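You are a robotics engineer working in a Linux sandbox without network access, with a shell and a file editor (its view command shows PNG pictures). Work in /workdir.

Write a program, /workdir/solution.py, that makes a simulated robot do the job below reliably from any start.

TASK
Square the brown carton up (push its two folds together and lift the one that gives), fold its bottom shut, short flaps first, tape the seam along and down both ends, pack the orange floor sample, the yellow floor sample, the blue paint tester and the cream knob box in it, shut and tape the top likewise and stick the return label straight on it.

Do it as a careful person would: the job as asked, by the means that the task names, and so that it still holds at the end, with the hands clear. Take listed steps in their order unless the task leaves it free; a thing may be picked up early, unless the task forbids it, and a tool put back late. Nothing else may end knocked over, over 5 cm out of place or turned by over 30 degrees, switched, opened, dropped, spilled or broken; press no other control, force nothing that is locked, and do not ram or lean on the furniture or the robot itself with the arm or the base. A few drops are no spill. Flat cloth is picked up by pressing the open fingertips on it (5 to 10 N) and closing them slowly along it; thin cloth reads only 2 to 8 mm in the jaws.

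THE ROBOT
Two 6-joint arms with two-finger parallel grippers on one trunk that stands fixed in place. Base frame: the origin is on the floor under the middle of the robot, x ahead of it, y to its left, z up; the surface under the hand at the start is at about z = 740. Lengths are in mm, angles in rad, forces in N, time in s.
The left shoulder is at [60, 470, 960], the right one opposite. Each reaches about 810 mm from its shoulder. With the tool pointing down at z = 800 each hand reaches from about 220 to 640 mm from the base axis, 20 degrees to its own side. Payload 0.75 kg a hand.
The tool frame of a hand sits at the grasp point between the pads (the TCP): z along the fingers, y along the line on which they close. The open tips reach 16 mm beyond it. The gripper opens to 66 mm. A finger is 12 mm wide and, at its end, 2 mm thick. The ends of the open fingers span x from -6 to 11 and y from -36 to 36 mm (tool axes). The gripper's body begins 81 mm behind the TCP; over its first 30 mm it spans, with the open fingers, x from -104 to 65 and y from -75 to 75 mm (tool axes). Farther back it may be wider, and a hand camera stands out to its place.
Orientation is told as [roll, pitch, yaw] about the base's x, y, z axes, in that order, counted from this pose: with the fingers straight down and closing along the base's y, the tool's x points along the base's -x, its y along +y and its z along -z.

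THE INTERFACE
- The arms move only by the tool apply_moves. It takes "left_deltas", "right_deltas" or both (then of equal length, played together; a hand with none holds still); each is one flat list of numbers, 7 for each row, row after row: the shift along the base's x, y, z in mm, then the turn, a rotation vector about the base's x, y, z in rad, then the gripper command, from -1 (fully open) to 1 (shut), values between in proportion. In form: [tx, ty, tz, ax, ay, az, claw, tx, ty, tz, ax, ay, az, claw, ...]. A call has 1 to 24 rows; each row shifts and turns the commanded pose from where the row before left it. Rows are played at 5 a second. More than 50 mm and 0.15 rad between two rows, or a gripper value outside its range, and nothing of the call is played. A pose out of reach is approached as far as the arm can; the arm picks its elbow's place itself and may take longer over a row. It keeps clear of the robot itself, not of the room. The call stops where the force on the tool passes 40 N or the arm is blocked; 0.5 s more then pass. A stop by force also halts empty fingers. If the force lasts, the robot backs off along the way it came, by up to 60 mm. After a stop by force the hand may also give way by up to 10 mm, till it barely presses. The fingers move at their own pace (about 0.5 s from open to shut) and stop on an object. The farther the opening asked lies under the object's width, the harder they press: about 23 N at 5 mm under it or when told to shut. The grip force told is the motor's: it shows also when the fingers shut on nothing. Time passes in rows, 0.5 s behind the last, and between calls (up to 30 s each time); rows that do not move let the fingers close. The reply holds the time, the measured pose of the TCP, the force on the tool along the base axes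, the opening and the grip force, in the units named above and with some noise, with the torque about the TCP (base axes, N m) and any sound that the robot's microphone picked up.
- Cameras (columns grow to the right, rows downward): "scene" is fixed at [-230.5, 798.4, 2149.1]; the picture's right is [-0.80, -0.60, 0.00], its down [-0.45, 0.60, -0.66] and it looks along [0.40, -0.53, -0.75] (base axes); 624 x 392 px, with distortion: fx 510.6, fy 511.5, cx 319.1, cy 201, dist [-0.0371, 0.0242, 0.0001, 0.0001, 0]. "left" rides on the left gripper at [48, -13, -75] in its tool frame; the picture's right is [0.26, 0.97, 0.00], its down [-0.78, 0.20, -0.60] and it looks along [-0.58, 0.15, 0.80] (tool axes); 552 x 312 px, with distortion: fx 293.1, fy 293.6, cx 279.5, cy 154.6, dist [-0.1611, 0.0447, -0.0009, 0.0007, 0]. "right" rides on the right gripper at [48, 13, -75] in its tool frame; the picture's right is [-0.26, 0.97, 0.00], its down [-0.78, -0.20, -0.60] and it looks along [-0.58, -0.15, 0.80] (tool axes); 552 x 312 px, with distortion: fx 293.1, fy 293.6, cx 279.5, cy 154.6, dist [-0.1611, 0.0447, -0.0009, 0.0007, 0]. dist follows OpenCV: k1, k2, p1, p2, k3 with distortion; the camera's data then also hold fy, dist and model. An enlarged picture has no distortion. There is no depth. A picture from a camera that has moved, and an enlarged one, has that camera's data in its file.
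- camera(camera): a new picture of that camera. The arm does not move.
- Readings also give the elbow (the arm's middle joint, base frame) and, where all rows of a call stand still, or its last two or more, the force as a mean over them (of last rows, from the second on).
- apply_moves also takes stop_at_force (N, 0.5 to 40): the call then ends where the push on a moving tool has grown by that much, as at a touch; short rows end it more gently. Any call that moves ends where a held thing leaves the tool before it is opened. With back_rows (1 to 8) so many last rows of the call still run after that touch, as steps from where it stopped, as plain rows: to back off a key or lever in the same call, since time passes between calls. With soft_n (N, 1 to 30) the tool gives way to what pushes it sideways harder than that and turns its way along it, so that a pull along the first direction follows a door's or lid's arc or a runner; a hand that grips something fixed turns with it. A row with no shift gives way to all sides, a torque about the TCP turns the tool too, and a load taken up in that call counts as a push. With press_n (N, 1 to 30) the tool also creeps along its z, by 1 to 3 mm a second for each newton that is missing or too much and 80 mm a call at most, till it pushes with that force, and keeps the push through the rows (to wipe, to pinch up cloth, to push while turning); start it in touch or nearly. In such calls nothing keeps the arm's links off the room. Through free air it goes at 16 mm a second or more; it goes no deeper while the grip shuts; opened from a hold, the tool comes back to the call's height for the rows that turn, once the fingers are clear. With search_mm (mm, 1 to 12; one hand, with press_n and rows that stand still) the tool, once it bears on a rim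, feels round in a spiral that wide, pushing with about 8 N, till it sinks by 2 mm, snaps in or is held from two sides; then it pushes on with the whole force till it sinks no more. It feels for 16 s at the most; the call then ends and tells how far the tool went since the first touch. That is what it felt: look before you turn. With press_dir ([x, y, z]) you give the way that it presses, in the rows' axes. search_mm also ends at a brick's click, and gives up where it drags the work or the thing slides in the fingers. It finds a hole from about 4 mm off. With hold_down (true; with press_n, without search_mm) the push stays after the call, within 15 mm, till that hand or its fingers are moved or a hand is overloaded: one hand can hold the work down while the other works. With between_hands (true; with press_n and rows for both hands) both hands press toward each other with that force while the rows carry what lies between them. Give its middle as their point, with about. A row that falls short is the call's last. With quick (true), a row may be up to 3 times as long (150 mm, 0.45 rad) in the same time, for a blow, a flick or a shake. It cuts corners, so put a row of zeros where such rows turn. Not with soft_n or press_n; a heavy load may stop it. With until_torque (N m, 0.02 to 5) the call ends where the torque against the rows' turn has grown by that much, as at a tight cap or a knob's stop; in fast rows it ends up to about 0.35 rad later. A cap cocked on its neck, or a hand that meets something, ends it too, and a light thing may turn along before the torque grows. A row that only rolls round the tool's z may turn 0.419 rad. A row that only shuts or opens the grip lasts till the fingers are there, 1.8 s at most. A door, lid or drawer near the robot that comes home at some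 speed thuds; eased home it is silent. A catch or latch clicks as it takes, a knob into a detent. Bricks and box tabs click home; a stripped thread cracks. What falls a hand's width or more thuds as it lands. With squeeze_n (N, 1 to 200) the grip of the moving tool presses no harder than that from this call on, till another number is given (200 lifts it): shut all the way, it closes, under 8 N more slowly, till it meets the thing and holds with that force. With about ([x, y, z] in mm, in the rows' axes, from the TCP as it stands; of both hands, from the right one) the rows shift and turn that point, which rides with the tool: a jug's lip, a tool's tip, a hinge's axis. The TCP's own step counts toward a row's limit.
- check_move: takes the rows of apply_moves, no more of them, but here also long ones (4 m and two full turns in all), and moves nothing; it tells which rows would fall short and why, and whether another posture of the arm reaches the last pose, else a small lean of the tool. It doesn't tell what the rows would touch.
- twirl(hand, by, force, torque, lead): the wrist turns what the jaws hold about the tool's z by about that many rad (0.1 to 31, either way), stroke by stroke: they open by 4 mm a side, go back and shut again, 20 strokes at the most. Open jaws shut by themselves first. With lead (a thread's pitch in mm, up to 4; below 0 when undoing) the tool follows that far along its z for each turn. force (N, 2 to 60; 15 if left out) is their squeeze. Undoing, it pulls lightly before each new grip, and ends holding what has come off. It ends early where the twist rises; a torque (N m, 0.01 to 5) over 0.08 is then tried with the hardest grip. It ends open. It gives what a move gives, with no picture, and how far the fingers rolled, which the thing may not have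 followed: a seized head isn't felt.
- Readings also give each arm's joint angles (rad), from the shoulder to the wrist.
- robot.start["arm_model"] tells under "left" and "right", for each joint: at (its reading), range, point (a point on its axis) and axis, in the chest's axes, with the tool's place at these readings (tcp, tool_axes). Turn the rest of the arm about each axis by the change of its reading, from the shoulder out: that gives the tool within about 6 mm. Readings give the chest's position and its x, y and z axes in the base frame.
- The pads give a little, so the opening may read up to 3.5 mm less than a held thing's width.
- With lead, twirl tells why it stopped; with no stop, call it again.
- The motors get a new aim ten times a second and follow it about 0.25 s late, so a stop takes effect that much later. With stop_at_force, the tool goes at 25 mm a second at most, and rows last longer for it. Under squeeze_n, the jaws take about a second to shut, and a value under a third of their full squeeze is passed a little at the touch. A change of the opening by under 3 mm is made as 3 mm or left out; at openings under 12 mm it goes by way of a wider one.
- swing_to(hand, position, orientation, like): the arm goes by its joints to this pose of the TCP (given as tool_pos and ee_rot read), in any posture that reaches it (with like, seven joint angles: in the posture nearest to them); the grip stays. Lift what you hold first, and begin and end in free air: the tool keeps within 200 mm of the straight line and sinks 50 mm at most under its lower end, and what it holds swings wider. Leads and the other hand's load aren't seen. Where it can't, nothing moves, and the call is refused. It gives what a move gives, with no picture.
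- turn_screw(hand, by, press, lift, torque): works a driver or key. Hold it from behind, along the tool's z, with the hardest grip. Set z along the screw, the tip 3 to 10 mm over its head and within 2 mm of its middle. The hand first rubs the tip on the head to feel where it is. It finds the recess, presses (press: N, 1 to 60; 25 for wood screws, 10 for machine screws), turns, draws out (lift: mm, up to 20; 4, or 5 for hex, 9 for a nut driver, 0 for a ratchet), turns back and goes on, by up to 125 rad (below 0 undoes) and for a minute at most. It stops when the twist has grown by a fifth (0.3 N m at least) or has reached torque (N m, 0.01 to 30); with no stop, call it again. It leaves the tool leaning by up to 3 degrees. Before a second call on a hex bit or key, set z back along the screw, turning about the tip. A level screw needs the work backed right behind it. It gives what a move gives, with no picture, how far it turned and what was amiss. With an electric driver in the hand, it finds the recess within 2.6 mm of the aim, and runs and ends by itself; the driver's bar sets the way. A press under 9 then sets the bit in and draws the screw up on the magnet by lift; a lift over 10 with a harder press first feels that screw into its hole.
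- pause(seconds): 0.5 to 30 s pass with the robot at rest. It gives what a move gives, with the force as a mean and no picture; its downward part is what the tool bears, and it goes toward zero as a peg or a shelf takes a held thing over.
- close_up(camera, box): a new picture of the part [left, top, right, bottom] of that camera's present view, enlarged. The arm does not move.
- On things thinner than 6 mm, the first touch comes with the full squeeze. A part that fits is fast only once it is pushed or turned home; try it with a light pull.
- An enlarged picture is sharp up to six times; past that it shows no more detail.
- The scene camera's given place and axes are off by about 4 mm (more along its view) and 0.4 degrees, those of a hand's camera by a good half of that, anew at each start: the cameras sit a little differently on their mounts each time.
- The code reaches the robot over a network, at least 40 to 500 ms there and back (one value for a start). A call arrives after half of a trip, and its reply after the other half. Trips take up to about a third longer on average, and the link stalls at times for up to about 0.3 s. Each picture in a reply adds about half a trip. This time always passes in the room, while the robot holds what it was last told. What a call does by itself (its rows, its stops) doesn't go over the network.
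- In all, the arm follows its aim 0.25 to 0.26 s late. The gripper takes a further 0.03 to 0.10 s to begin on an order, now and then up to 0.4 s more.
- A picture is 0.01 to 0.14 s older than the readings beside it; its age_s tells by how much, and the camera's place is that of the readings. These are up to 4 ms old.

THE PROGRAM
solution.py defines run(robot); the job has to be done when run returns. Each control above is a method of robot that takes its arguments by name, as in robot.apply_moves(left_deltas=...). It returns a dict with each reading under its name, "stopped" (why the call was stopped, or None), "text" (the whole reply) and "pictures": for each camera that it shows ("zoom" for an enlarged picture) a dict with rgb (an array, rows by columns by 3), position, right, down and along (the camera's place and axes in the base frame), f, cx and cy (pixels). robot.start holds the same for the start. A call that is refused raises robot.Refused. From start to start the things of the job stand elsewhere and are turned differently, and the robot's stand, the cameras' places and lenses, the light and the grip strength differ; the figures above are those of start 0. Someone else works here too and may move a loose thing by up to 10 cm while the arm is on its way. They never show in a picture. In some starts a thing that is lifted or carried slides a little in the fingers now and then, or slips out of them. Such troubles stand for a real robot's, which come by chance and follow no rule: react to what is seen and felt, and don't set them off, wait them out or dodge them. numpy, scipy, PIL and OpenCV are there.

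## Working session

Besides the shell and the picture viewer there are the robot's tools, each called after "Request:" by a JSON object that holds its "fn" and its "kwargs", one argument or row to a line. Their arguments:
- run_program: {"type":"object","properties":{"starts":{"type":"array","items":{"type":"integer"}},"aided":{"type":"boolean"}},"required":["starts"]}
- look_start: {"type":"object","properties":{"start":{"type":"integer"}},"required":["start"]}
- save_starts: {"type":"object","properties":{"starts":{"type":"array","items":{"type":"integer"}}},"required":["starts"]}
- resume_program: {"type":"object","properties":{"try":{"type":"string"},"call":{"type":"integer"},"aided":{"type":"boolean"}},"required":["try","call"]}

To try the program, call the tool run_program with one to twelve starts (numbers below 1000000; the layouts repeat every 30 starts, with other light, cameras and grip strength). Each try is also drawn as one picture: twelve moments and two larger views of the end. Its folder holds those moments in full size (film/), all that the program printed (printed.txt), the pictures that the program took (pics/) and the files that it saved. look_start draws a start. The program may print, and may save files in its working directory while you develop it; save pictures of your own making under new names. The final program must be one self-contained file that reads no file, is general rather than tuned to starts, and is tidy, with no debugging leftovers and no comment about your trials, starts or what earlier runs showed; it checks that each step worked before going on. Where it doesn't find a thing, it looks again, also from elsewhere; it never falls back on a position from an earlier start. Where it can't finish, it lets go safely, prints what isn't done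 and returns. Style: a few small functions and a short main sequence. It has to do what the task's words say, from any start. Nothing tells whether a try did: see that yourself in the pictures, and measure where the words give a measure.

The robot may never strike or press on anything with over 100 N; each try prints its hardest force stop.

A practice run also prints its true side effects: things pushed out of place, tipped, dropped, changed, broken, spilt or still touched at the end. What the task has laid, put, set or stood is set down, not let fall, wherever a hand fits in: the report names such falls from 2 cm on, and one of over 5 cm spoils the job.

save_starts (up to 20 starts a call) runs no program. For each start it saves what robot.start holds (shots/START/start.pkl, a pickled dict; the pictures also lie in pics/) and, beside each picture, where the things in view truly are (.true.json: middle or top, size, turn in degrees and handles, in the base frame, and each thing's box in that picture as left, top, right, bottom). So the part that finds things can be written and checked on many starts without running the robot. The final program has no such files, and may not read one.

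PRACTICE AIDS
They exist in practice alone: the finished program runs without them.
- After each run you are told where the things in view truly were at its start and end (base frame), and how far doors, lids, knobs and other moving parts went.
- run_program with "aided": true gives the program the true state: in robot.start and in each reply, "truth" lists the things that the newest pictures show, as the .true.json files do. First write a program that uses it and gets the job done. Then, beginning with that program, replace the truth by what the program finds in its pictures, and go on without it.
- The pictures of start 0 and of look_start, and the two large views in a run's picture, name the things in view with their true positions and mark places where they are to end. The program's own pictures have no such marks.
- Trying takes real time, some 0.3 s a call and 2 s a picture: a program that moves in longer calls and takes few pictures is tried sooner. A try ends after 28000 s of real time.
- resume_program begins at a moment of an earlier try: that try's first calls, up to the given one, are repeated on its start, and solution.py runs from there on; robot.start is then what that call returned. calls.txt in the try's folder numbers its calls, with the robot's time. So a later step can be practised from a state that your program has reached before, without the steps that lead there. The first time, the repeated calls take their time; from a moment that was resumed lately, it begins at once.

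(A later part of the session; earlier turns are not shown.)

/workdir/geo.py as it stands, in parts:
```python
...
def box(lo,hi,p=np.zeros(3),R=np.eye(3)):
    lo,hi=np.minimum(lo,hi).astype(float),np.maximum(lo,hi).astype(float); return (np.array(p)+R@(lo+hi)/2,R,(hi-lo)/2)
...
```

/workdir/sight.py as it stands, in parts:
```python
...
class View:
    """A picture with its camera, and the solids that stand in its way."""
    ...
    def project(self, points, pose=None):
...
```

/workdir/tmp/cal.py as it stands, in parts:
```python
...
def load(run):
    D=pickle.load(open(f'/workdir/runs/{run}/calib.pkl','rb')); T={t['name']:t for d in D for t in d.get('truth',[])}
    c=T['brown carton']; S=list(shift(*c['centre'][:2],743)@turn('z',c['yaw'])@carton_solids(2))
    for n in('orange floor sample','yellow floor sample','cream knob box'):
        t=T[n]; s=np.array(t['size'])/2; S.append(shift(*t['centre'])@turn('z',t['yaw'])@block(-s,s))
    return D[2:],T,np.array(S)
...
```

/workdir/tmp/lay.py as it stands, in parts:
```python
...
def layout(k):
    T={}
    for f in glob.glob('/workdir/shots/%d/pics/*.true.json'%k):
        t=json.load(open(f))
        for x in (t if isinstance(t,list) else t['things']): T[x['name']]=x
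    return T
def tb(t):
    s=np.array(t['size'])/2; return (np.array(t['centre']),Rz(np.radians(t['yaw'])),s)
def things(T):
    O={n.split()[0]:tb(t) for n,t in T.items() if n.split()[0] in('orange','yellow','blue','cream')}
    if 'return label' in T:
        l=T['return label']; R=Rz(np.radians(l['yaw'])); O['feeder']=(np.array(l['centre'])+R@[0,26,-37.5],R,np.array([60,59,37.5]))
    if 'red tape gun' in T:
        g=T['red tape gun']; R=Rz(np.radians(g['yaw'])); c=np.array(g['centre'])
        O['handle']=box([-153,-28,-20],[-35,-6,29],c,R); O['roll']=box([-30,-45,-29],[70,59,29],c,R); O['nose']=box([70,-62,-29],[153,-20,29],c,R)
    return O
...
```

```bash
cd /workdir; cat sight.py; cat tmp/cal.py; cat tmp/cal2.py
```

```text
from core import *
import cv2
from scipy.ndimage import map_coordinates


# ---------------------------------------------------------------- solids: boxes, each a pose scaled to the unit cube

def block(low, high):
    low, high = np.array(low, float), np.array(high, float)
    return shift(*(low + high) / 2) @ np.diag([*np.abs(high - low) / 2, 1])


def hand_solids(hand, opening):
    """The gripper in its tool frame: finger slices from the tips back, then rail, body and cameras."""
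    solids = []
    for front, back in ((16, 8), (8, -4), (-4, -20), (-20, -38), (-38, -55), (-55, -81)):
        flare = min((16 - (front + back) / 2) / 71, 1)
        solids += [block([-4 - 18 * flare, side * opening / 2, front],
                         [8 + 19 * flare, side * (opening / 2 + 2 + 26 * flare), back]) for side in (1, -1)]
    lens = -13 if hand == "left" else 13
    return np.array(solids + [block([-35, -75, -105], [25, 75, -81]), block([-35, -35, -215], [35, 35, -105]),
                              block([-108, -22, -140], [-62, 22, -83]), block([-70, -22, -140], [-30, 22, -115]),
                              block([35, lens - 14, -92], [65, lens + 14, -62])])


def carton_solids(wall=90, bottom=(0, 0, 0, 0), top=(0, 0, 0, 0)):
    """Walls and flaps (front, right, back, left) round the front wall's inner face: x along it, y to the top."""
    solids, corner = [], shift(-110)
    for k, (length, bend) in enumerate(((220, wall), (160, 180 - wall), (220, wall), (160, 180 - wall))):
        hinge = 47 if k % 2 else 50.5
        solids.append(corner @ block([0, -hinge, -3], [length, hinge, 0]))
        for side, angles in ((-1, bottom), (1, top)):
            solids.append(corner @ shift(y=side * hinge) @ turn("x", side * angles[k])
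                          @ block([3, 0, -3], [length - 3, side * 80, 0]))
        corner = corner @ shift(length) @ turn("y", -bend)
    return np.array(solids)


def hidden(points, eye, solids, margin=0.0):
    """Which points the solids, grown by a margin, hide from an eye."""
    inverses = np.linalg.inv(solids)
    half = 1 + margin / np.linalg.norm(solids[:, :3, :3], axis=1)[:, None]
    start = (inverses[:, :3, :3] @ eye + inverses[:, :3, 3])[:, None]
    ray = (points - eye) @ inverses[:, :3, :3].transpose(0, 2, 1) + 1e-9
    one, other = (-half - start) / ray, (half - start) / ray
    enter, leave = np.minimum(one, other).max(2), np.maximum(one, other).min(2)
    return ((enter < leave) & (enter > 0) & (enter < 1 - 1.5 / np.linalg.norm(points - eye, axis=1))).any(0)


def outline(solids, spacing):
    """Samples of the solids' edges, leaving out those where two solids join flush:
    for each its solid's number, and in the unit cube its place and a place 1 mm further along."""
    owners, places, ahead = [], [], []
    for number, solid in enumerate(solids):
        half = np.linalg.norm(solid[:3, :3], axis=0)
        for axis in np.flatnonzero(half > 5):
            count = max(2, int(2 * half[axis] / spacing))
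            along = (np.arange(count) + 0.5) / count * 2 - 1
            edges = np.array([np.roll([t, a, b], axis) for a in (-1, 1) for b in (-1, 1) for t in along])
            owners += [number] * len(edges)
            places += list(edges)
            ahead += list(edges + np.eye(3)[axis] / half[axis])
    owners, places = np.array(owners), np.stack([places, ahead])
    points = placed(solids, (owners, places))[0]
    inverses = np.linalg.inv(solids)
    local = points @ inverses[:, :3, :3].transpose(0, 2, 1) + inverses[:, None, :3, 3]
    half = np.linalg.norm(solids[:, :3, :3], axis=1)[:, None]
    touching = ((np.abs(local) - 1) * half).max(2) < 0.4
    keep = touching.sum(0) == 1
    return owners[keep], places[:, keep]


def placed(solids, samples):
    owners, places = samples
    return np.einsum("nij,knj->kni", solids[owners, :3, :3], places) + solids[owners, :3, 3]


# ---------------------------------------------------------------- pictures

class View:
    """A picture with its camera, and the solids that stand in its way."""

    def __init__(self, picture, blockers=()):
        self.rgb, self.blockers = picture["rgb"], blockers
        self.pose = pose_of(picture["position"], Rotation.from_matrix(
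            np.column_stack([picture["right"], picture["down"], picture["along"]])).as_matrix())
        self.focus = np.array([picture["f"], picture.get("fy", picture["f"])])
        self.centre = np.array([picture["cx"], picture["cy"]])
        self.bend = picture.get("dist", np.zeros(5))
        self.tone = cv2.GaussianBlur(np.log(self.rgb.astype(np.float32) + 25), (0, 0), 0.7)
        self.slopes = np.stack([cv2.Sobel(self.tone, -1, 1, 0), cv2.Sobel(self.tone, -1, 0, 1)], 2) / 8

    def project(self, points, pose=None):
        local = apply(inverse(self.pose if pose is None else pose), points)
        depth = np.maximum(local[..., 2], 1)
        x, y = np.clip(local[..., 0] / depth, -3, 3), np.clip(local[..., 1] / depth, -3, 3)
        k1, k2, p1, p2, k3 = self.bend
        r = x * x + y * y
        return self.centre + self.focus * np.stack([x * k + 2 * p1 * x * y + p2 * (r + 2 * x * x),
                                                    y * k + 2 * p2 * x * y + p1 * (r + 2 * y * y)], -1)

    def shows(self, points, solids=()):
        pixels, eye = self.project(points), self.pose[:3, 3]
        seen = ((pixels > 3) & (pixels < np.array(self.rgb.shape[1::-1]) - 4)).all(-1)
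        for obstacles, margin in ((self.blockers, 2.0), (solids, -0.2)):
            if len(obstacles) and seen.any():
                seen[seen] = ~hidden(points[seen], eye, obstacles, margin)
        return seen

    def contrast(self, pixels, normals):
        """How clearly an edge with these normals runs through these pixels, from 0 to 1."""
        slopes = np.stack([map_coordinates(self.slopes[:, :, i, c], np.moveaxis(pixels[..., ::-1], -1, 0), order=1)
                           for i in (0, 1) for c in range(3)], -1).reshape(*pixels.shape, 3)
        across = np.linalg.norm((slopes * normals[..., None]).sum(-2), axis=-1)
        along = np.sqrt(np.maximum((slopes**2).sum((-1, -2)) - across**2, 0))
        return np.maximum(across - 1.5 * along, 0)


def normals_of(pixels):
    tangent = pixels[1] - pixels[0]
    return tangent[..., ::-1] * [1, -1] / (np.linalg.norm(tangent, axis=-1, keepdims=True) + 1e-9)


def match(view, pixels, reach):
    """For projected edge samples: the normals, the nearest clear edge point along each, and its weight."""
    normals = normals_of(pixels)
    steps = np.arange(-reach - 1, reach + 1.1, 0.5)
    line = pixels[0][:, None] + steps[:, None] * normals[:, None]
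    tangents = normals[:, None, ::-1] * [1, -1]
    profile = sum(view.contrast(line + k * tangents, normals[:, None]) for k in (-1.5, 0, 1.5)) / 3
    before, here, after = profile[:, :-2], profile[:, 1:-1], profile[:, 2:]
    clear = here / (here + 0.06) * (here >= before) * (here > after)
    rows, best = np.arange(len(line)), (clear * np.exp(-(steps[1:-1] / reach)**2)).argmax(1)
    peak = (after - before) / (2 * (2 * here - before - after) + 1e-6)
    offset = steps[1:-1][best] + 0.5 * np.clip(peak[rows, best], -1, 1)
    return normals, pixels[0] + offset[:, None] * normals, clear[rows, best] * (here[rows, best] > 0.015)
import sys; sys.path.insert(0,'/workdir')
from sight import *
import pickle
np.set_printoptions(precision=2,suppress=True,linewidth=200)
def load(run):
    D=pickle.load(open(f'/workdir/runs/{run}/calib.pkl','rb')); T={t['name']:t for d in D for t in d.get('truth',[])}
    c=T['brown carton']; S=list(shift(*c['centre'][:2],743)@turn('z',c['yaw'])@carton_solids(2))
    for n in('orange floor sample','yellow floor sample','cream knob box'):
        t=T[n]; s=np.array(t['size'])/2; S.append(shift(*t['centre'])@turn('z',t['yaw'])@block(-s,s))
    return D[2:],T,np.array(S)
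def draw(v,P,w=None,im=None,col=(0,255,0)):
    im=v.rgb[:,:,::-1].copy() if im is None else im
    for i,u in enumerate(v.project(P)): cv2.circle(im,tuple(int(round(x)) for x in u),1,col if w is None or w[i] else (0,0,255),-1)
    return im
def camfit(v,S,E):
    P=placed(S,E); T0=v.pose.copy(); blk=inverse(T0)@v.blockers
    seen=v.shows(P[0],S); Q=P[:,seen]; best=(-1,)
    for rz in(-4,-2,0,2,4):
        px=v.project(Q,T0@turn('z',rz)); n=normals_of(px); g=np.stack(np.meshgrid(*[np.arange(-26,27,2.)]*2),-1).reshape(-1,1,2)
        c=v.contrast(px[0][::2]+g,n[::2]); s=(c/(c+0.04)).sum(1)
        if s.max()>best[0]: best=(s.max(),rz,g[s.argmax(),0])
    v.pose=T0@turn('z',best[1])@turn('y',-np.degrees(best[2][0]/300))@turn('x',np.degrees(best[2][1]/300))
    for reach in(8,6,5,4,3,3,2,2,2):
        v.blockers=v.pose@blk; Q=P[:,v.shows(P[0],S)]; n,tg,w=match(v,v.project(Q),reach)
        def res(d): return ((v.project(Q[0],stepped(v.pose,d))-tg)*n).sum(1)
        r=res(np.zeros(6)); J=np.array([(res(np.eye(6)[i]*e)-r)/e for i,e in enumerate([.1]*3+[1e-4]*3)]).T; W=w/(1+(r/(reach/3))**2)
        pri=np.diag([1/8**2]*3+[1/0.05**2]*3); H=J.T@(J*W[:,None]); v.pose=stepped(v.pose,-np.linalg.solve(H+pri,J.T@(W*r)+pri@step_between(T0,v.pose)))
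    ok=(w>0)&(np.abs(r)<1.2)
    return T0,Q[0],n,tg,W,ok,np.sqrt(np.diag(np.linalg.inv(H+pri)))
if __name__=='__main__':
  for run in sys.argv[1:]:
    D,T,S=load(run); E=outline(S,6); ims=[]; out=[]
    for d in D:
        v=View(d['pic'],d['pose']@hand_solids(d['hand'],66)[:12]); T0,Q,n,tg,W,ok,sd=camfit(v,S,E)
        true=v.pose@inverse(T0)@d['pose']; e=step_between(d['pose'],true); Rt=d['pose'][:3,:3].T
        if run==sys.argv[1]: print(d['hand'][0],d['q'].round().astype(int),'dp',e[:3].round(1),'rot tool',np.degrees(Rt@e[3:]).round(1),'ok %d/%d'%(ok.sum(),len(ok)),'sd',sd[:3].max().round(1))
        ims.append(draw(v,Q,ok)); out.append((d['hand'],d['q'],d['pose'],T0,v,Q,n,tg,W,ok))
    pickle.dump(out,open(f'/workdir/tmp/{run}.pkl','wb'))
  cv2.imwrite('/workdir/tmp/a.png',np.vstack([np.hstack(ims[i:i+3]) for i in(0,9,18)]))
import sys; sys.path.insert(0,'/workdir')
from sight import *
import pickle
np.set_printoptions(precision=2,suppress=True,linewidth=200)
def grav(h,q):
    def U(q):
        e,w,t=links(h,q); return 9.81e-3*(0.8*(e[2,3]+960)/2+0.7*(e[2,3]+w[2,3])/2+0.25*w[2,3]+0.75*apply(t,[-8,0,-110])[2])
    return -np.array([(U(q+np.degrees(1e-4)*d)-U(q))/1e-4 for d in np.eye(6)])
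def tool(h,o,g,x):
    dq=x[:6]+x[12:18]*g+x[18:24]*np.tanh(g/0.03)
    return links(h,o[1]+dq)[2]@inverse(links(h,o[1])[2])@o[2]
def solve(h,V,sig):
    G=[grav(h,o[1]) for o in V]
    def res(x):
        R=[]
        for o,g in zip(V,G):
            _,q,T,T0,v,Q,n,tg,W,ok=o; C=tool(h,o,g,x)@inverse(T)@T0@stepped(np.eye(4),x[6:12]*[1,1,1,.01745,.01745,.01745])
            R.append((((v.project(Q,C)-tg)*n).sum(1))[ok][::3])
        return R
    x=np.zeros(24)
    for it in range(6):
        r=np.concatenate(res(x)); J=np.array([(np.concatenate(res(x+1e-3*d))-r)/1e-3 for d in np.eye(24)]).T; W=0.3/(1+(r/(0.7 if it>1 else 20))**2)
        x-=np.linalg.solve(J.T@(J*W[:,None])+np.diag(1/sig**2),J.T@(W*r)+x/sig**2)
    return x,res(x)
if __name__=='__main__':
 for run in sys.argv[1:]:
  O=pickle.load(open(f'/workdir/tmp/{run}.pkl','rb'))
  for h in HANDS:
    V=[o for o in O if o[0]==h]
    for g,b in((1e-4,1e-4),(1,1e-4),(1e-4,1),(1,1)):
        x,r=solve(h,V,np.r_[[3]*6,2,2,4,.25,.25,.25,[g]*6,[b]*6])
        print(run[-2:],h[0],'med %.2f worst %.2f'%(np.median(np.abs(np.concatenate(r))),max(np.median(np.abs(k)) for k in r)),'off',x[:6],'cam',x[6:12].round(1),'g',x[13:18] if g==1 else '','b',x[19:24] if b==1 else '')
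```

```bash
cd /workdir; cat dev.py fake.py geo.py tmp/lay.py tmp/t.py tmp/v.sh tmp/sheet.py solution.py; python3 -c "
import json
print(json.dumps(json.load(open('shots/20/pics/000_scene.true.json')))[:2500])
import pickle
s=pickle.load(open('shots/20/start.pkl','rb')); print(s.keys()); print({k:(v if k!='rgb' else v.shape) for k,v in s['pictures']['left'].items()})
"
```

```text
"""development helpers round core.py"""
import pickle,os,glob,sys
from core import *
import core, lib, geo
np.set_printoptions(precision=1,suppress=True,linewidth=200)
def pr(T): return (T[:3,3],T[:3,:3])
class Dev(Arms):
    walls=False
    def __init__(s,robot):
        super().__init__(robot); s.log=[]; s.logf='/workdir/tmp/devlog/%s.pkl'%os.path.basename(os.getcwd()); s.T={}; s.mem={}
        if s.reading['time_s']>0.5:
            here=np.r_[s.reading['left_tool_pos'],s.reading['right_tool_pos']]; best=None
            for f in glob.glob('/workdir/tmp/devlog/*.pkl'):
                for t,p,st in pickle.load(open(f,'rb')):
                    d=np.abs(p-here).max()+abs(t-s.reading['time_s'])
                    if best is None or d<=best[0]: best=(d,st)
            if best and best[0]<3: s.restore(pickle.loads(best[1]))
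            else: print('NO RESUME MATCH',best and best[0])
    def restore(s,st):
        s.goal,s.command,s.lead,s.opening,s.mem=st[:5]
        if len(st)>5: s.force,s.contact,s.load=st[5:8]
    def save(s):
        s.log.append((s.reading['time_s'],np.r_[s.reading['left_tool_pos'],s.reading['right_tool_pos']],pickle.dumps((s.goal,s.command,s.lead,s.opening,s.mem,s.force,s.contact,s.load))))
        pickle.dump(s.log,open(s.logf,'wb'))
    def move(s,paths,**k):
        ok=super().move(paths,**k)
        if not ok and 'as much as was asked' not in str(s.reading['stopped']): print('!! t%.0f'%s.reading['time_s'],s.reading['stopped'],[l[:170] for l in s.reading['text'].split('\n') if 'out of reach' in l])
        s.T.update({t['name']:t for t in s.reading.get('truth',[])}); s.save(); return ok
    def cam(s,c):
        r=s.robot.camera(camera=c); s.T.update({t['name']:t for t in r.get('truth',[])}); return r['pictures'][c]
    def zoom(s,c,P,w):
        pic=s.cam(c); u,v=lib.project(pic,P)[0]; H,W=pic['rgb'].shape[:2]; hh=w*H/W; u=np.clip(u,w,W-w); v=np.clip(v,hh,H-hh)
        return s.robot.close_up(camera=c,box=[int(x) for x in(u-w,v-hh,u+w,v+hh)])['pictures']['zoom']
    def show(s,tag,*hands):
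        print(tag,'t%.0f'%s.reading['time_s'],*['| %s tip %s err %s F %s w %.0f'%(h[0],s.tip(h),s.pose(h)[:3,3]-s.goal[h][:3,3],np.array(s.reading[h+'_force']).round(),s.width(h)) for h in hands],'|',s.st())
    def st(s):
        T={t['name']:t for t in s.reading.get('truth',[])}; c=T.get('brown carton',{})
        w=' '.join('%s%s'%(n[13].upper(),[int(x) for x in t['centre']]) for n,t in T.items() if n.endswith('wall') and n[13] in 'lr') if s.walls else ''
        return '%s %s %s %s '%(c.get('centre'),c.get('yaw'),c.get('tilt'),w)+' '.join('%s:%.0f'%(''.join(w[0] for w in n[13:].split()),t['now']) for n,t in sorted(T.items()) if 'now' in t and abs(t['now'])>0.9 and 'back wall' not in n)
    def flat(s):
        c=s.T['brown carton']; return shift(*c['centre'][:2],TABLE)@turn('z',c['yaw']+90)
def chk(L=None,R=None,wl=66,wr=66,**k): geo.check(L=L if L is None else pr(L)+(wl,),R=R if R is None else pr(R)+(wr,),**k)
def cb(F,th=2,bot=(0,0,0,0),top=(0,0,0,0)):
    T=F@shift(z=3)@turn('z',-90); return geo.carton_boxes(T[:3,3],T[:3,:3],th,bot,top)
def gunb(x,y,yaw):
    c=np.array([x,y,769.]); R=turn('z',yaw)[:3,:3]; return {'handle':geo.box([-153,-28,-20],[-35,-6,29],c,R),'roll':geo.box([-30,-45,-29],[70,59,29],c,R)}

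def Cb(C,th=90,bot=(0,0,0,0),top=(0,0,0,0)):
    """C: centre frame, X=v (to top flaps), Y=-u, Z=front->back"""
    T=C@shift(z=-80)@turn('z',-90); return geo.carton_boxes(T[:3,3],T[:3,:3],th,bot,top)
def truthC(T):
    """centre frame from truth of walls"""
    return {n[13:]:(t['centre'],t.get('now')) for n,t in T.items() if n.startswith('brown carton')}

def Sb(S,bot=(0,0,0,0),top=(0,0,0,0)):
    """S: frame at the middle of the upper short-flap hinges, x away, y left; standing on top flaps"""
    return Cb(S@shift(z=-47)@turn('y',90),90,bot,top)
def touch(point,normal,att,half=2):
    """tool pose whose nearest fingertip corner lies on the surface through point"""
    c=np.array([[x,y,0] for x in(-6,6) for y in(-half,half)])@att[:3,:3].T
    return tip_at(np.array(point)-np.array(normal)*(c@normal).min(),att)
"""offline stand-in for the robot: plays rows on the kinematic model and reports the tightest joints / gaps"""
from dev import *
import dev
class Fake:
    def __init__(s,q={'left':[-52,6,79,0,96,-52],'right':[40,-6,97,0,90,40]},truth=()):
        s.q={h:np.array(q[h],float) for h in HANDS}; s.w={h:66. for h in HANDS}; s.t=0.; s.truth=list(truth); s.things=lambda:{}; s.start=s.read(); s.n=0
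    def read(s):
        r={'time_s':s.t,'stopped':None,'text':'','truth':s.truth,'pictures':{'scene':None,'left':None,'right':None}}
        for h in HANDS:
            T=links(h,s.q[h])[2]; q=np.radians(s.q[h]*([-1,1,1,-1,1,-1] if h=='left' else 1))
            r.update({h+'_tool_pos':T[:3,3],h+'_ee_rot':Rotation.from_matrix((T@turn('y',180))[:3,:3]).as_euler('xyz'),h+'_joint angles':np.insert(q,2,0),h+'_gripper_width':s.w[h],h+'_force':np.zeros(3)})
        return r
    def apply_moves(s,**k):
        s.n+=1; rows={h:np.reshape(k[h+'_deltas'],(-1,7)) for h in HANDS if h+'_deltas' in k}; worst={}
        for i in range(len(next(iter(rows.values())))):
            for h in rows:
                T=stepped(links(h,s.q[h])[2],rows[h][i,:6]); q=nearest_posture(h,T,s.q[h]); q=s.q[h]+(q-s.q[h]+180)%360-180; s.q[h]=q; s.w[h]=33*(1-rows[h][i,6])
                if joint_room(q)<6: worst[h]=min(worst.get(h,(99,)),(round(joint_room(q)),str(q.round())))
            s.t+=0.2
            if i%2==0:
                S={h:geo.arm_boxes(h,*pr(links(h,s.q[h])[2]),s.w[h]) for h in HANDS}
                for key,g in [(h+'-room',geo.near(S[h],{**geo.ROOM,**s.things()},8,('_0:','_1:'))) for h in rows]+[('LR',geo.near(S['left'],S['right'],12))]:
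                    if g: worst[key]=min(worst.get(key,(99,)),g[0])
        if worst: print('   call',s.n,worst)
        return s.read()
    def swing_to(s,hand,like,**k):
        s.n+=1; print('   call',s.n,'swing',hand); s.q[hand]=np.degrees(np.delete(like,2))*([-1,1,1,-1,1,-1] if hand=='left' else 1); return s.read()
    def camera(s,camera): return s.read()
    def pause(s,seconds): return s.read()
Dev.save=lambda s:None
Dev.show=lambda s,tag,*h:print(tag,end=' | ')
from lib import *
def box(lo,hi,p=np.zeros(3),R=np.eye(3)):
    lo,hi=np.minimum(lo,hi).astype(float),np.maximum(lo,hi).astype(float); return (np.array(p)+R@(lo+hi)/2,R,(hi-lo)/2)
def hand_boxes(h,p,R,w=66):
    B={}; s=-13 if h=='left' else 13
    for k in(1,-1):
        for i,(z0,z1) in enumerate(((16,8),(8,-4),(-4,-20),(-20,-38),(-38,-55),(-55,-81))):
            a=min((16-(z0+z1)/2)/71,1)
            B['f%+d_%d'%(k,i)]=box([-4-18*a,k*w/2,z0],[8+19*a,k*(w/2+2+26*a),z1],p,R)
    B['rail']=box([-35,-75,-105],[25,75,-81],p,R); B['body']=box([-35,-35,-215],[35,35,-105],p,R)
    B['d405']=box([-108,-22,-140],[-62,22,-83],p,R); B['brk']=box([-70,-22,-140],[-30,22,-115],p,R); B['cam']=box([35,s-14,-92],[65,s+14,-62],p,R)
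    return B
def link(a,b,r):
    d=b-a; return ((a+b)/2,frame(d,y=np.cross(d,[0.01,0.02,1])),np.array([r,r,np.linalg.norm(d)/2]))
def arm_boxes(h,p,R,w=66):
    B=hand_boxes(h,p,R,w); q=ik(h,p,R)[0][0]; _,_,e,wr=fk(h,q,True)
    B['fore']=link(e,wr,28); B['upper']=link(SH[h],e,35); return B
def carton_boxes(p,R,th=90,bot=(0,0,0,0),top=(0,0,0,0)):
    """frame: origin middle of front wall's inner face, x=u, y=v (toward top), z into the carton; flaps: front,right,back,left"""
    t=np.radians(th); e=np.array([np.cos(t),0,np.sin(t)]); A=np.array([-110.,0,0]); C=-A; B={}
    for n,a,b,k in zip(('front','right','back','left'),(A,C,C+160*e,A+160*e),(C,C+160*e,A+160*e,A),range(4)):
        L=np.linalg.norm(b-a); x=(b-a)/L; W=R@np.column_stack([x,[0,1,0],np.cross(x,[0,1,0])]); o=p+R@(a+b)/2; hv=50.5 if k%2==0 else 47
        B[n]=box([-L/2,-hv,-3],[L/2,hv,0],o,W)
        for s,nm,an in((-1,'b',bot),(1,'t',top)):
            B[n+'_'+nm]=box([-L/2+3,0,-3],[L/2-3,80*s,0],o+W@[0,s*hv,0],W@Rx(s*np.radians(an[k])))
    return B
def gap(a,b):
    """separating-axis lower bound of the distance of two boxes"""
    ax=np.vstack([a[1].T,b[1].T,np.cross(a[1].T[:,None],b[1].T[None]).reshape(-1,3),(b[0]-a[0])[None]]); n=np.linalg.norm(ax,axis=1); ax=ax[n>1e-6]/n[n>1e-6,None]
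    return (np.abs(ax@(b[0]-a[0]))-np.abs(ax@a[1])@a[2]-np.abs(ax@b[1])@b[2]).max()
def near(A,B,lim=15,skip=()):
    out=[(round(gap(a,b)),i,j) for i,a in A.items() for j,b in B.items() if np.linalg.norm(a[0]-b[0])<np.linalg.norm(a[2])+np.linalg.norm(b[2])+lim and not any(s in i+':'+j for s in skip)]
    return sorted(o for o in out if o[0]<lim)[:3]
ROOM={'table':box([250,-700,700],[900,700,740]),'platform':box([-200,-700,500],[175,700,822])}
def check(L=None,R=None,things={},tag='',lim=15,skip=('_0:','_1:')):
    S={}; txt=tag
    for h,t in(('left',L),('right',R)):
        if t is None: continue
        S[h]=arm_boxes(h,*t); txt+=' %s %s %s'%(h[0],reach(h,*t[:2]),near(S[h],{**ROOM,**things},lim,skip))
    if len(S)==2: txt+=' LR %s'%near(S['left'],S['right'],30)
    print(txt)
import sys; sys.path.insert(0,'/workdir')
from geo import *
import json,glob
def layout(k):
    T={}
    for f in glob.glob('/workdir/shots/%d/pics/*.true.json'%k):
        t=json.load(open(f))
        for x in (t if isinstance(t,list) else t['things']): T[x['name']]=x
    return T
def tb(t):
    s=np.array(t['size'])/2; return (np.array(t['centre']),Rz(np.radians(t['yaw'])),s)
def things(T):
    O={n.split()[0]:tb(t) for n,t in T.items() if n.split()[0] in('orange','yellow','blue','cream')}
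    if 'return label' in T:
        l=T['return label']; R=Rz(np.radians(l['yaw'])); O['feeder']=(np.array(l['centre'])+R@[0,26,-37.5],R,np.array([60,59,37.5]))
    if 'red tape gun' in T:
        g=T['red tape gun']; R=Rz(np.radians(g['yaw'])); c=np.array(g['centre'])
        O['handle']=box([-153,-28,-20],[-35,-6,29],c,R); O['roll']=box([-30,-45,-29],[70,59,29],c,R); O['nose']=box([70,-62,-29],[153,-20,29],c,R)
    return O
if __name__=='__main__':
  im=np.full((5*330,6*400,3),255,np.uint8)
  for k in range(30):
    T=layout(k); O=things(T); c=T.get('brown carton')
    if c is None: print(k,'no carton',[n for n in T][:3]); continue
    R=Rz(np.radians(c['yaw'])); p=np.array(c['centre']); hook=p+R@[80,-130.5,0]
    F=box([-110,-130.5,-2],[270,130.5,10],p,R); first={}
    for s in range(0,200,5):
        for n,o in O.items():
            if n not in first and gap((F[0]+[s,0,0],F[1],F[2]),o)<0: first[n]=s
    print(k,'mid',(p+R@[80,0,0])[:2].round(),c['yaw'],'hook x %.0f'%hook[0],first,'missing',{'orange','yellow','blue','cream','feeder','roll'}-set(O) or '')
import sys; sys.path.insert(0,'/workdir')
from sight import *
import json,glob,pickle
rows=[]
for k in range(0,30,2):
    s=pickle.load(open(f'shots/{k}/start.pkl','rb')); T={}
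    for f in glob.glob(f'shots/{k}/pics/*.true.json'): T.update({t['name']:t for t in json.load(open(f))['things']})
    row=[]
    for n in('orange floor sample','yellow floor sample','blue paint tester','cream knob box','red tape gun','return label'):
        for c in('scene','hand'):
            im=np.zeros((100,150,3),np.uint8)
            if n in T:
                t=T[n]; g=np.stack(np.meshgrid(np.arange(-75,75),np.arange(50,-50,-1),[0]),-1)[:,:,0]*(2.2 if 'gun' in n else 1.0); P=apply(shift(*t['centre'][:2],t['foot_top_z'][1])@turn('z',t['yaw']),g)
                V=[View(s['pictures'][h]) for h in (['scene'] if c=='scene' else HANDS)]; v=max(V,key=lambda v:v.shows(P.reshape(-1,3)).mean()); u=v.project(P).astype(np.float32); im=cv2.remap(v.rgb,u[...,0],u[...,1],cv2.INTER_LINEAR)
            row.append(im)
    rows.append(np.hstack(row))
cv2.imwrite('tmp/a.png',np.vstack(rows)[:,:,::-1])
#!/bin/bash
# v.sh run cols width pattern...  -> tmp/a.png
d=$(ls -d /workdir/runs/$1*); c=$2; w=$3; shift 3; f=""
for p in "$@"; do f="$f $(ls $d/$p)"; done
python3 /workdir/tmp/sheet.py /workdir/tmp/a.png $c $w $f
import sys,cv2,glob,numpy as np
# sheet.py out cols width files...
out,cols,w=sys.argv[1],int(sys.argv[2]),int(sys.argv[3]); fs=sys.argv[4:]
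ims=[]
for f in fs:
    im=cv2.imread(f); h=int(w*0.628); s=min(w/im.shape[1],h/im.shape[0])
    im=cv2.resize(im,None,fx=s,fy=s,interpolation=cv2.INTER_CUBIC if s>1 else cv2.INTER_AREA)
    c=np.zeros((h,w,3),np.uint8); c[:min(h,im.shape[0]),:min(w,im.shape[1])]=im[:h,:w]
    cv2.putText(c,f.split('/')[-1][:-4],(4,14),0,0.5,(0,255,0),1); ims.append(c)
while len(ims)%cols: ims.append(np.zeros_like(ims[0]))
cv2.imwrite(out,np.vstack([np.hstack(ims[i:i+cols]) for i in range(0,len(ims),cols)]))
import sys
sys.path.insert(0,'/workdir')
from steps import *
def run(robot):
    a=Dev(robot); rng=np.random.default_rng(int(a.pose('left')[0,3]*10)); a.cam('scene'); F=a.flat(); mid=apply(F,[0,-80,0]); data=[]
    park={h:tip_at([300,SG[h]*400,1080],lean(0,30)) for h in HANDS}
    a.travel({h:[park[h]] for h in HANDS})
    def shot(h):
        r=robot.camera(camera=h); data.append({'hand':h,'pic':dict(r['pictures'][h]),'q':a.joints(h) if h!='scene' else None,'pose':a.pose(h) if h!='scene' else None,'truth':r['truth']})
    shot('scene'); data.append({'hand':'zoom','pic':dict(a.zoom('scene',mid,110))})
    for h in HANDS:
        poses=[]
        while len(poses)<18:
            T=look(a,h,mid+np.r_[rng.uniform(-50,50,2),0],lean(rng.uniform(-150,150),rng.uniform(10,75),rng.uniform(-180,180)),rng.uniform(290,380))
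            q=postures(h,T)[0]; B=geo.arm_boxes(h,*pr(T)); low=min(b[0][2]-np.abs(b[1][2])@b[2] for b in B.values()); view=T[:3,:3]@lib.CAM[h][1][:,2]
            if joint_room(q)>12 and q[4]>15 and low>850 and view[2]<-0.55 and T[0,3]<600 and links(h,q)[1][0,3]<620 and T[0,3]>250 and abs(T[1,3])<300: poses.append((q,T))
        q=a.joints(h)
        while poses:
            i=np.argmin([np.abs(p[0]-q).sum() for p in poses]); q,T=poses.pop(i)
            a.go(h,shift(z=50)@a.goal[h]); a.travel({h:[shift(z=40)@T]},step=45); a.go(h,T,wait=2); shot(h)
        a.go(h,shift(z=50)@a.goal[h]); a.travel({h:[park[h]]},step=45)
    pickle.dump(data,open('calib.pkl','wb'))
{"time_s": 0.0, "things": [{"name": "brown carton", "centre": [428.0, 70.0, 742.0], "size": [220.0, 101.0, 4.0], "yaw": -90.0, "tilt": 0, "foot_top_z": [740.0, 743.0], "box": [319, 233, 358, 247]}, {"name": "orange floor sample", "centre": [304.0, 298.0, 750.0], "size": [100.0, 50.0, 20.0], "yaw": 29.0, "tilt": 0, "foot_top_z": [740.0, 760.0], "box": [343, 273, 391, 296]}, {"name": "brown carton inside", "top": [383.0, 70.0, 823.0], "size": [208.0, 148.0], "yaw": -90.0}, {"name": "yellow floor sample", "centre": [416.0, 275.0, 750.0], "size": [120.0, 48.0, 20.0], "yaw": -92.0, "tilt": 0, "foot_top_z": [740.0, 760.0], "box": [303, 241, 346, 285]}, {"name": "blue paint tester", "centre": [637.0, 248.0, 760.0], "size": [54.0, 54.0, 41.0], "yaw": 18.0, "tilt": 0, "foot_top_z": [740.0, 781.0], "box": [240, 212, 262, 238]}, {"name": "cream knob box", "centre": [484.0, 366.0, 759.0], "size": [70.0, 45.0, 38.0], "yaw": -83.0, "tilt": 0, "foot_top_z": [740.0, 778.0], "box": [263, 256, 295, 293]}, {"name": "return label", "centre": [648.0, -200.0, 815.0], "size": [76.0, 114.0, 0.0], "yaw": -90.0, "tilt": 0, "foot_top_z": [814.0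, 816.0], "box": [306, 127, 314, 135]}, {"name": "brown carton back bottom flap", "centre": [337.0, -90.0, 751.0], "handles": [[304.0, -126.0, 751.0]], "moves": "turns", "axis": [0.0, -1.0, 0.0], "pivot": [377.0, -90.0, 751.0], "now": 0.0, "shut_open": [90.0, 0.0], "box": [383, 171, 436, 218]}, {"name": "brown carton front bottom flap", "centre": [337.0, 70.0, 742.0], "handles": [[304.0, 106.0, 742.0]], "moves": "turns", "axis": [0.0, 1.0, 0.0], "pivot": [377.0, 70.0, 742.0], "now": 0.0, "shut_open": [90.0, 0.0], "box": [358, 209, 418, 256]}, {"name": "brown carton back wall", "centre": [428.0, -90.0, 751.0], "moves": "turns", "axis": [-1.0, 0.0, 0.0], "pivot": [428.0, -200.0, 749.0], "now": 178.0, "shut_open": [90.0, 0.0], "box": [347, 162, 410, 209]}, {"name": "brown carton left bottom flap", "centre": [341.0, 100.0, 748.0], "handles": [[308.0, 74.0, 749.0]], "moves": "turns", "axis": [0.0, -1.0, 0.03], "pivot": [381.0, 100.0, 748.0], "now": 0.0, "shut_open": [90.0, 0.0], "box": [357, 209, 409, 255]}, {"name": "brown carton left wall", "centre": [428.0, 100.0, 748.0], "moves": "turns", "axis": [-1.0, 0.0, 0.0], "pivot": [428.0, 20.0, 749.0], "now": 2.0, "shut_open": [90.0, 0.0], "box": [321, 199, 381, 245]}, {"name": "brown carton left top flap", "centre": [515.0, 100.0, 748.0], "handles": [[548.0, 100.0, 748.0]], "moves": "turns", "axis": [
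dict_keys(['stopped', 'text', 'time_s', 'left_tool_pos', 'left_ee_rot', 'left_force', 'left_torque', 'left_gripper_width', 'left_grip_force', 'left_joint angles', 'left_elbow', 'right_tool_pos', 'right_ee_rot', 'right_force', 'right_torque', 'right_gripper_width', 'right_grip_force', 'right_joint angles', 'right_elbow', 'chest position', 'chest axes', 'pictures', 'arm_model'])
{'position': array([ 320.7,  315.4, 1090.2]), 'right': array([-0.2549,  0.9669,  0.0083]), 'down': array([0.7838, 0.2016, 0.5874]), 'along': array([ 0.5662,  0.1563, -0.8093]), 'f': 293.1, 'cx': 279.5, 'cy': 154.6, 'fy': 293.6, 'dist': array([-0.1611,  0.0447, -0.0009,  0.0007,  0.    ]), 'model': 'radial', 'age_s': 0.05, 'rgb': (312, 552, 3)}
```

View /workdir/start0/pics/000_scene.png

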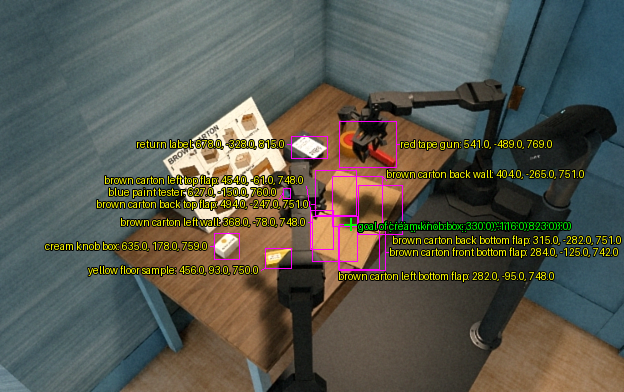

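```bash
cd /workdir; cat > tmp/plans.py <<'E'
import sys; sys.path.insert(0,'/workdir'); sys.path.insert(0,'/workdir/tmp')
from lay import *
W,H=400,290
im=np.full((6*H,5*W,3),255,np.uint8)
col={'orange':(0,100,255),'yellow':(0,200,220),'blue':(255,120,0),'cream':(150,150,150),'feeder':(0,0,0),'handle':(0,0,200),'roll':(0,0,200),'nose':(0,0,200)}
names=set()
for k in range(30):
    T=layout(k); O=things(T); c=T.get('brown carton'); ox,oy=(k%5)*W,(k//5)*H
    names|={n for n in T if not n.startswith('brown')}
    def px(p): return (int(ox+W/2-p[1]*0.31),int(oy+H-10-(p[0]-150)*0.31))
    def poly(b,cl): cv2.polylines(im,[np.array([px(b[0]+b[1]@(b[2]*[x,y,0])) for x,y in((1,1),(1,-1),(-1,-1),(-1,1))])],True,cl,2)
    for n,o in O.items(): poly(o,col[n])
    if c: poly(box([-110,-130.5,-2],[270,130.5,10],np.array(c['centre']),Rz(np.radians(c['yaw']))),(40,90,140))
    for n in T:
        if 'leaflet' in n or 'sheet' in n or 'instr' in n: poly(tb(T[n]),(0,160,0))
    for y in(470,-470): cv2.circle(im[oy:oy+H,ox:ox+W],(px([60,y])[0]-ox,px([60,y])[1]-oy),int(677*.31),(220,220,220),1)
    cv2.line(im,px([250,600]),px([250,-600]),(200,200,200)); cv2.line(im,px([250,0]),px([900,0]),(200,200,200))
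    cv2.rectangle(im,(ox,oy),(ox+W,oy+H),(0,0,0)); cv2.putText(im,str(k),(ox+4,oy+16),0,0.6,(0,0,0),2)
cv2.imwrite('/workdir/tmp/a.png',im); print(names)
E
python3 tmp/plans.py
```

```text
{'yellow floor sample', 'label feeder', 'orange floor sample', 'red tape gun', 'cream knob box', 'blue paint tester', 'return label'}
```

View /workdir/tmp/a.png

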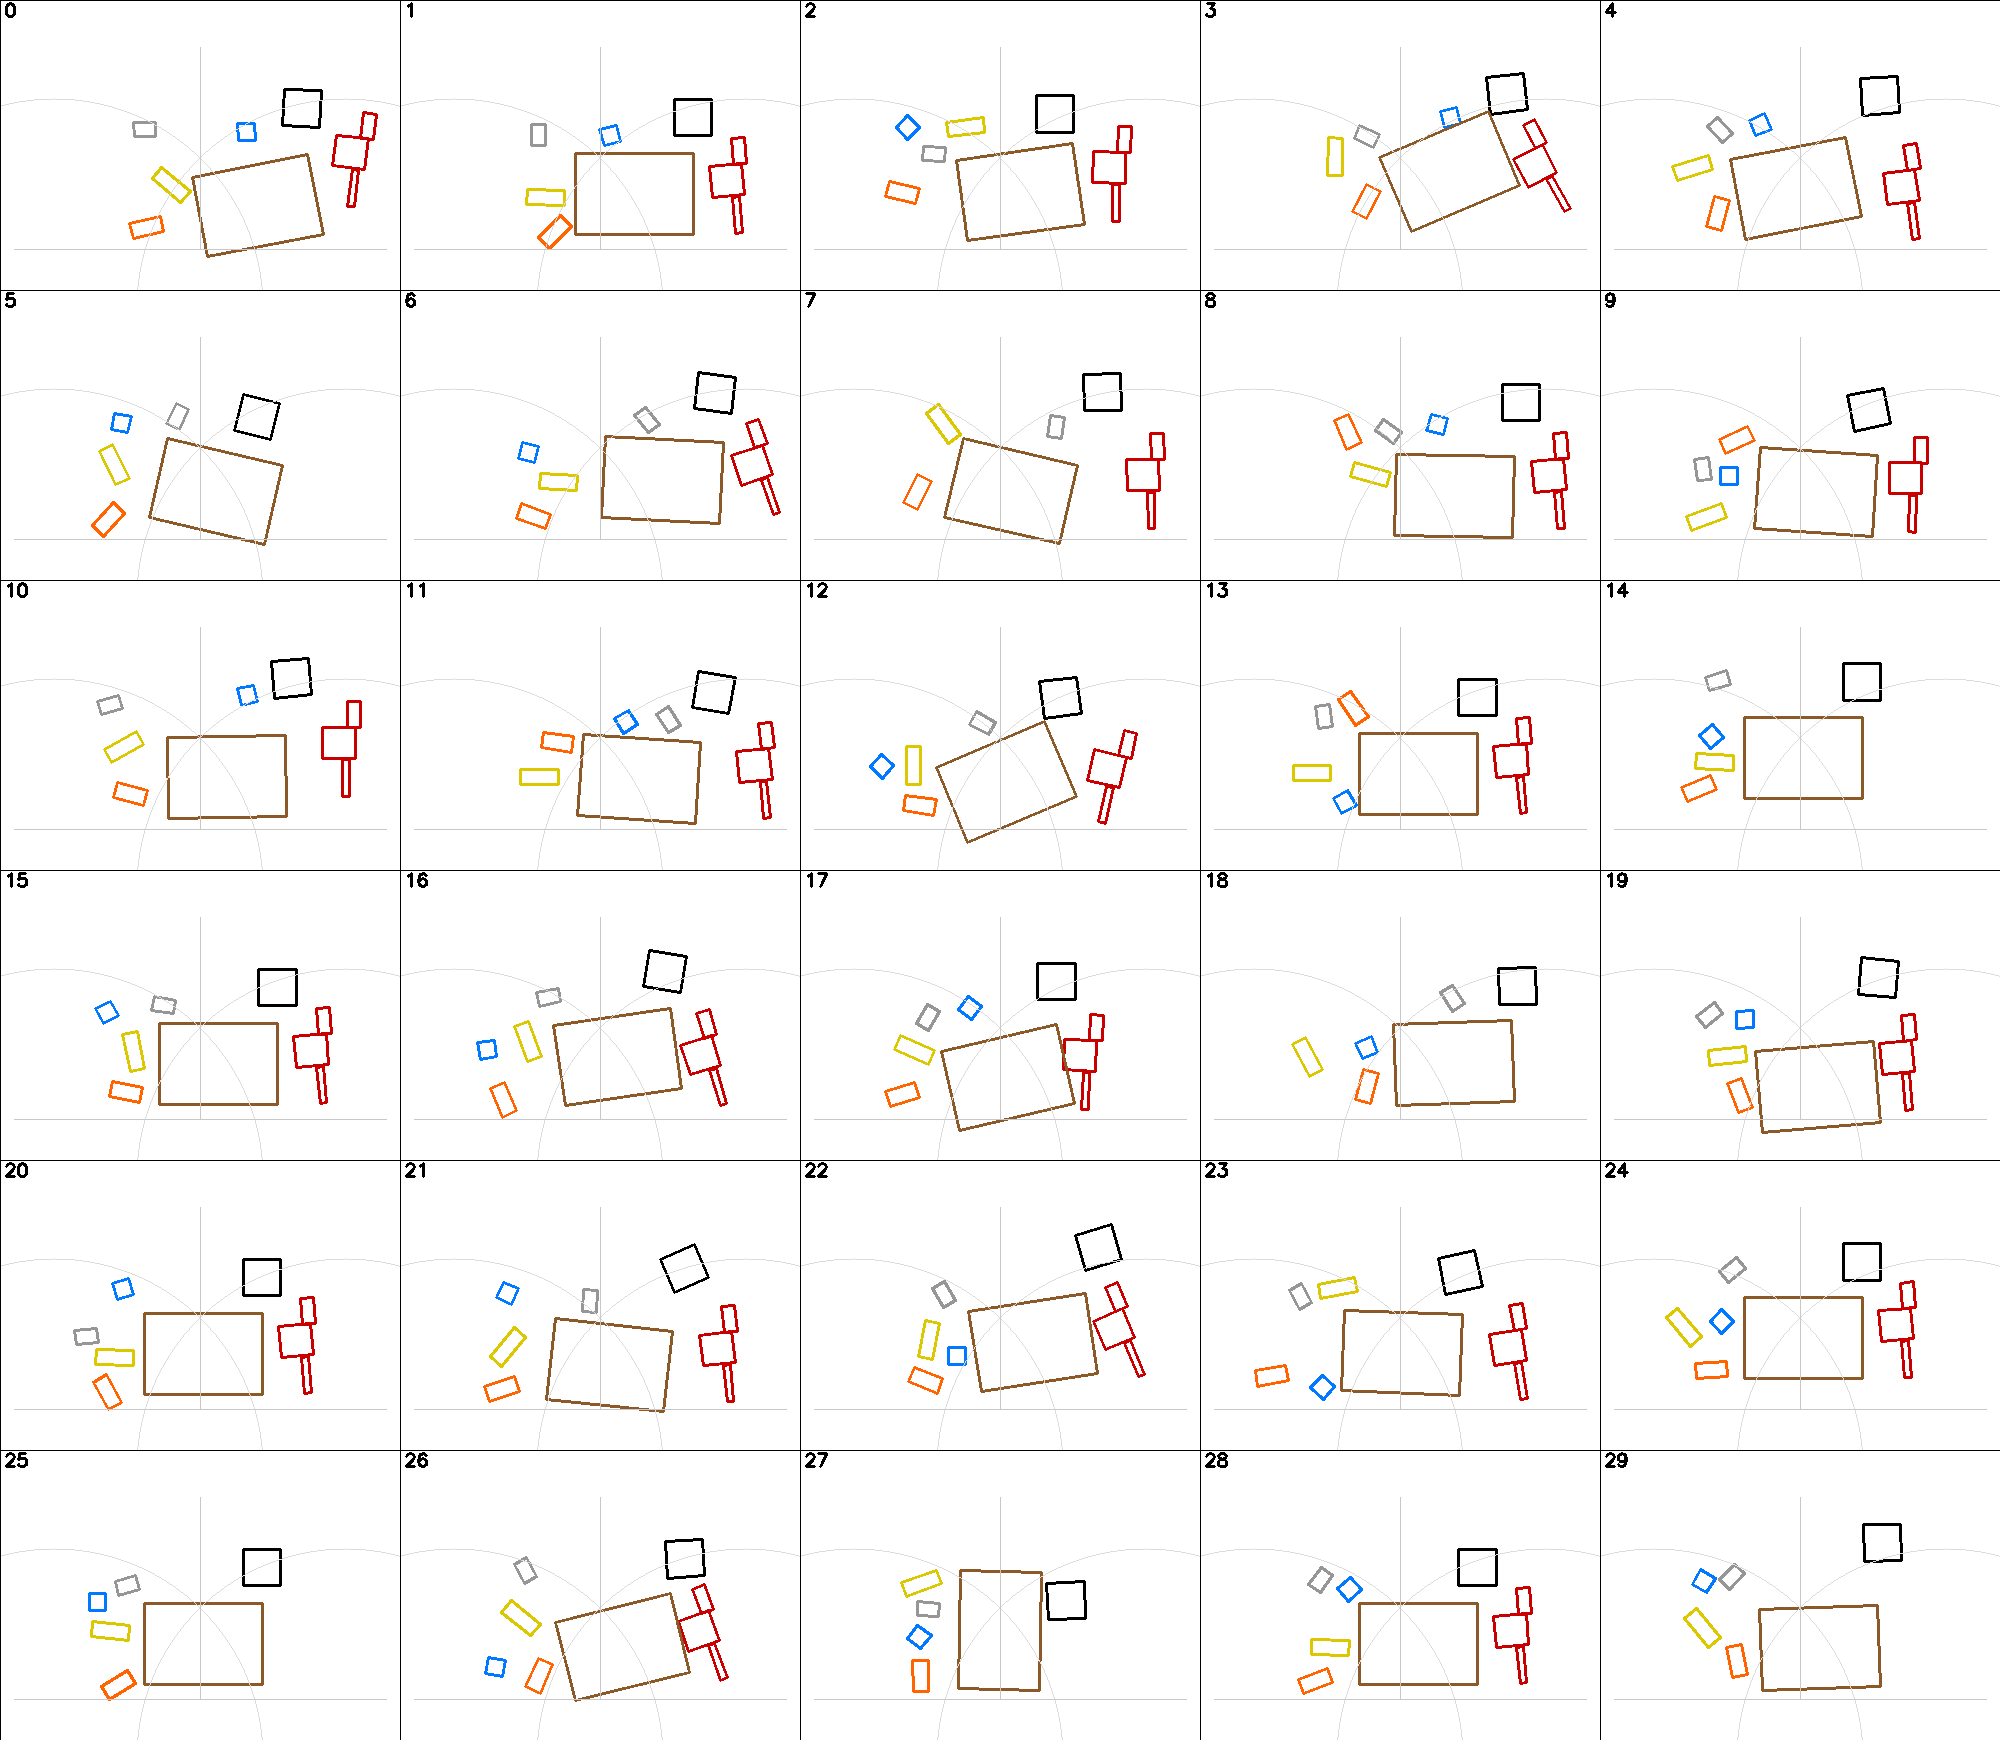

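```bash
cd /workdir; cat > tmp/rect.py <<'E'
import sys; sys.path.insert(0,'/workdir')
from sight import *
import pickle
ims=[]
for k in range(30):
    s=pickle.load(open(f'shots/{k}/start.pkl','rb')); v=View(s['pictures']['scene'])
    Y,X=np.meshgrid(np.arange(800,-1000,-4.5),np.arange(1150,150,-4.5)); u=v.project(np.stack([X,Y,740+0*X],-1)).astype(np.float32)
    im=cv2.remap(v.rgb[:,:,::-1],u[...,0],u[...,1],cv2.INTER_LINEAR)
    for y in(600,400,0,-600,-800): cv2.line(im,(int((800-y)/4.5),0),(int((800-y)/4.5),300),(0,255,0) if y else (0,255,255))
    for x in(300,700): cv2.line(im,(0,int((1150-x)/4.5)),(400,int((1150-x)/4.5)),(0,255,0))
    cv2.putText(im,str(k),(4,18),0,0.7,(255,255,255),2); ims.append(im)
cv2.imwrite('tmp/a.png',np.vstack([np.hstack(ims[i:i+5]) for i in range(0,30,5)]))
E
python3 tmp/rect.py; ls runs/075_start20 runs/075_start20/pics | head -20; ls runs/073*/pics | wc -l; tail -3 runs/073*/calls.txt
```

```text
runs/075_start20:
calib.pkl
calls.txt
film
film.png
pics
printed.txt
solution.py

runs/075_start20/pics:
000_left.json
000_left.png
000_right.json
000_right.png
000_scene.json
000_scene.png
001_scene.json
001_scene.png
004_scene.json
004_scene.png
104
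452 785.2 s camera
453 785.3 s camera
454 785.4 s close_up
```

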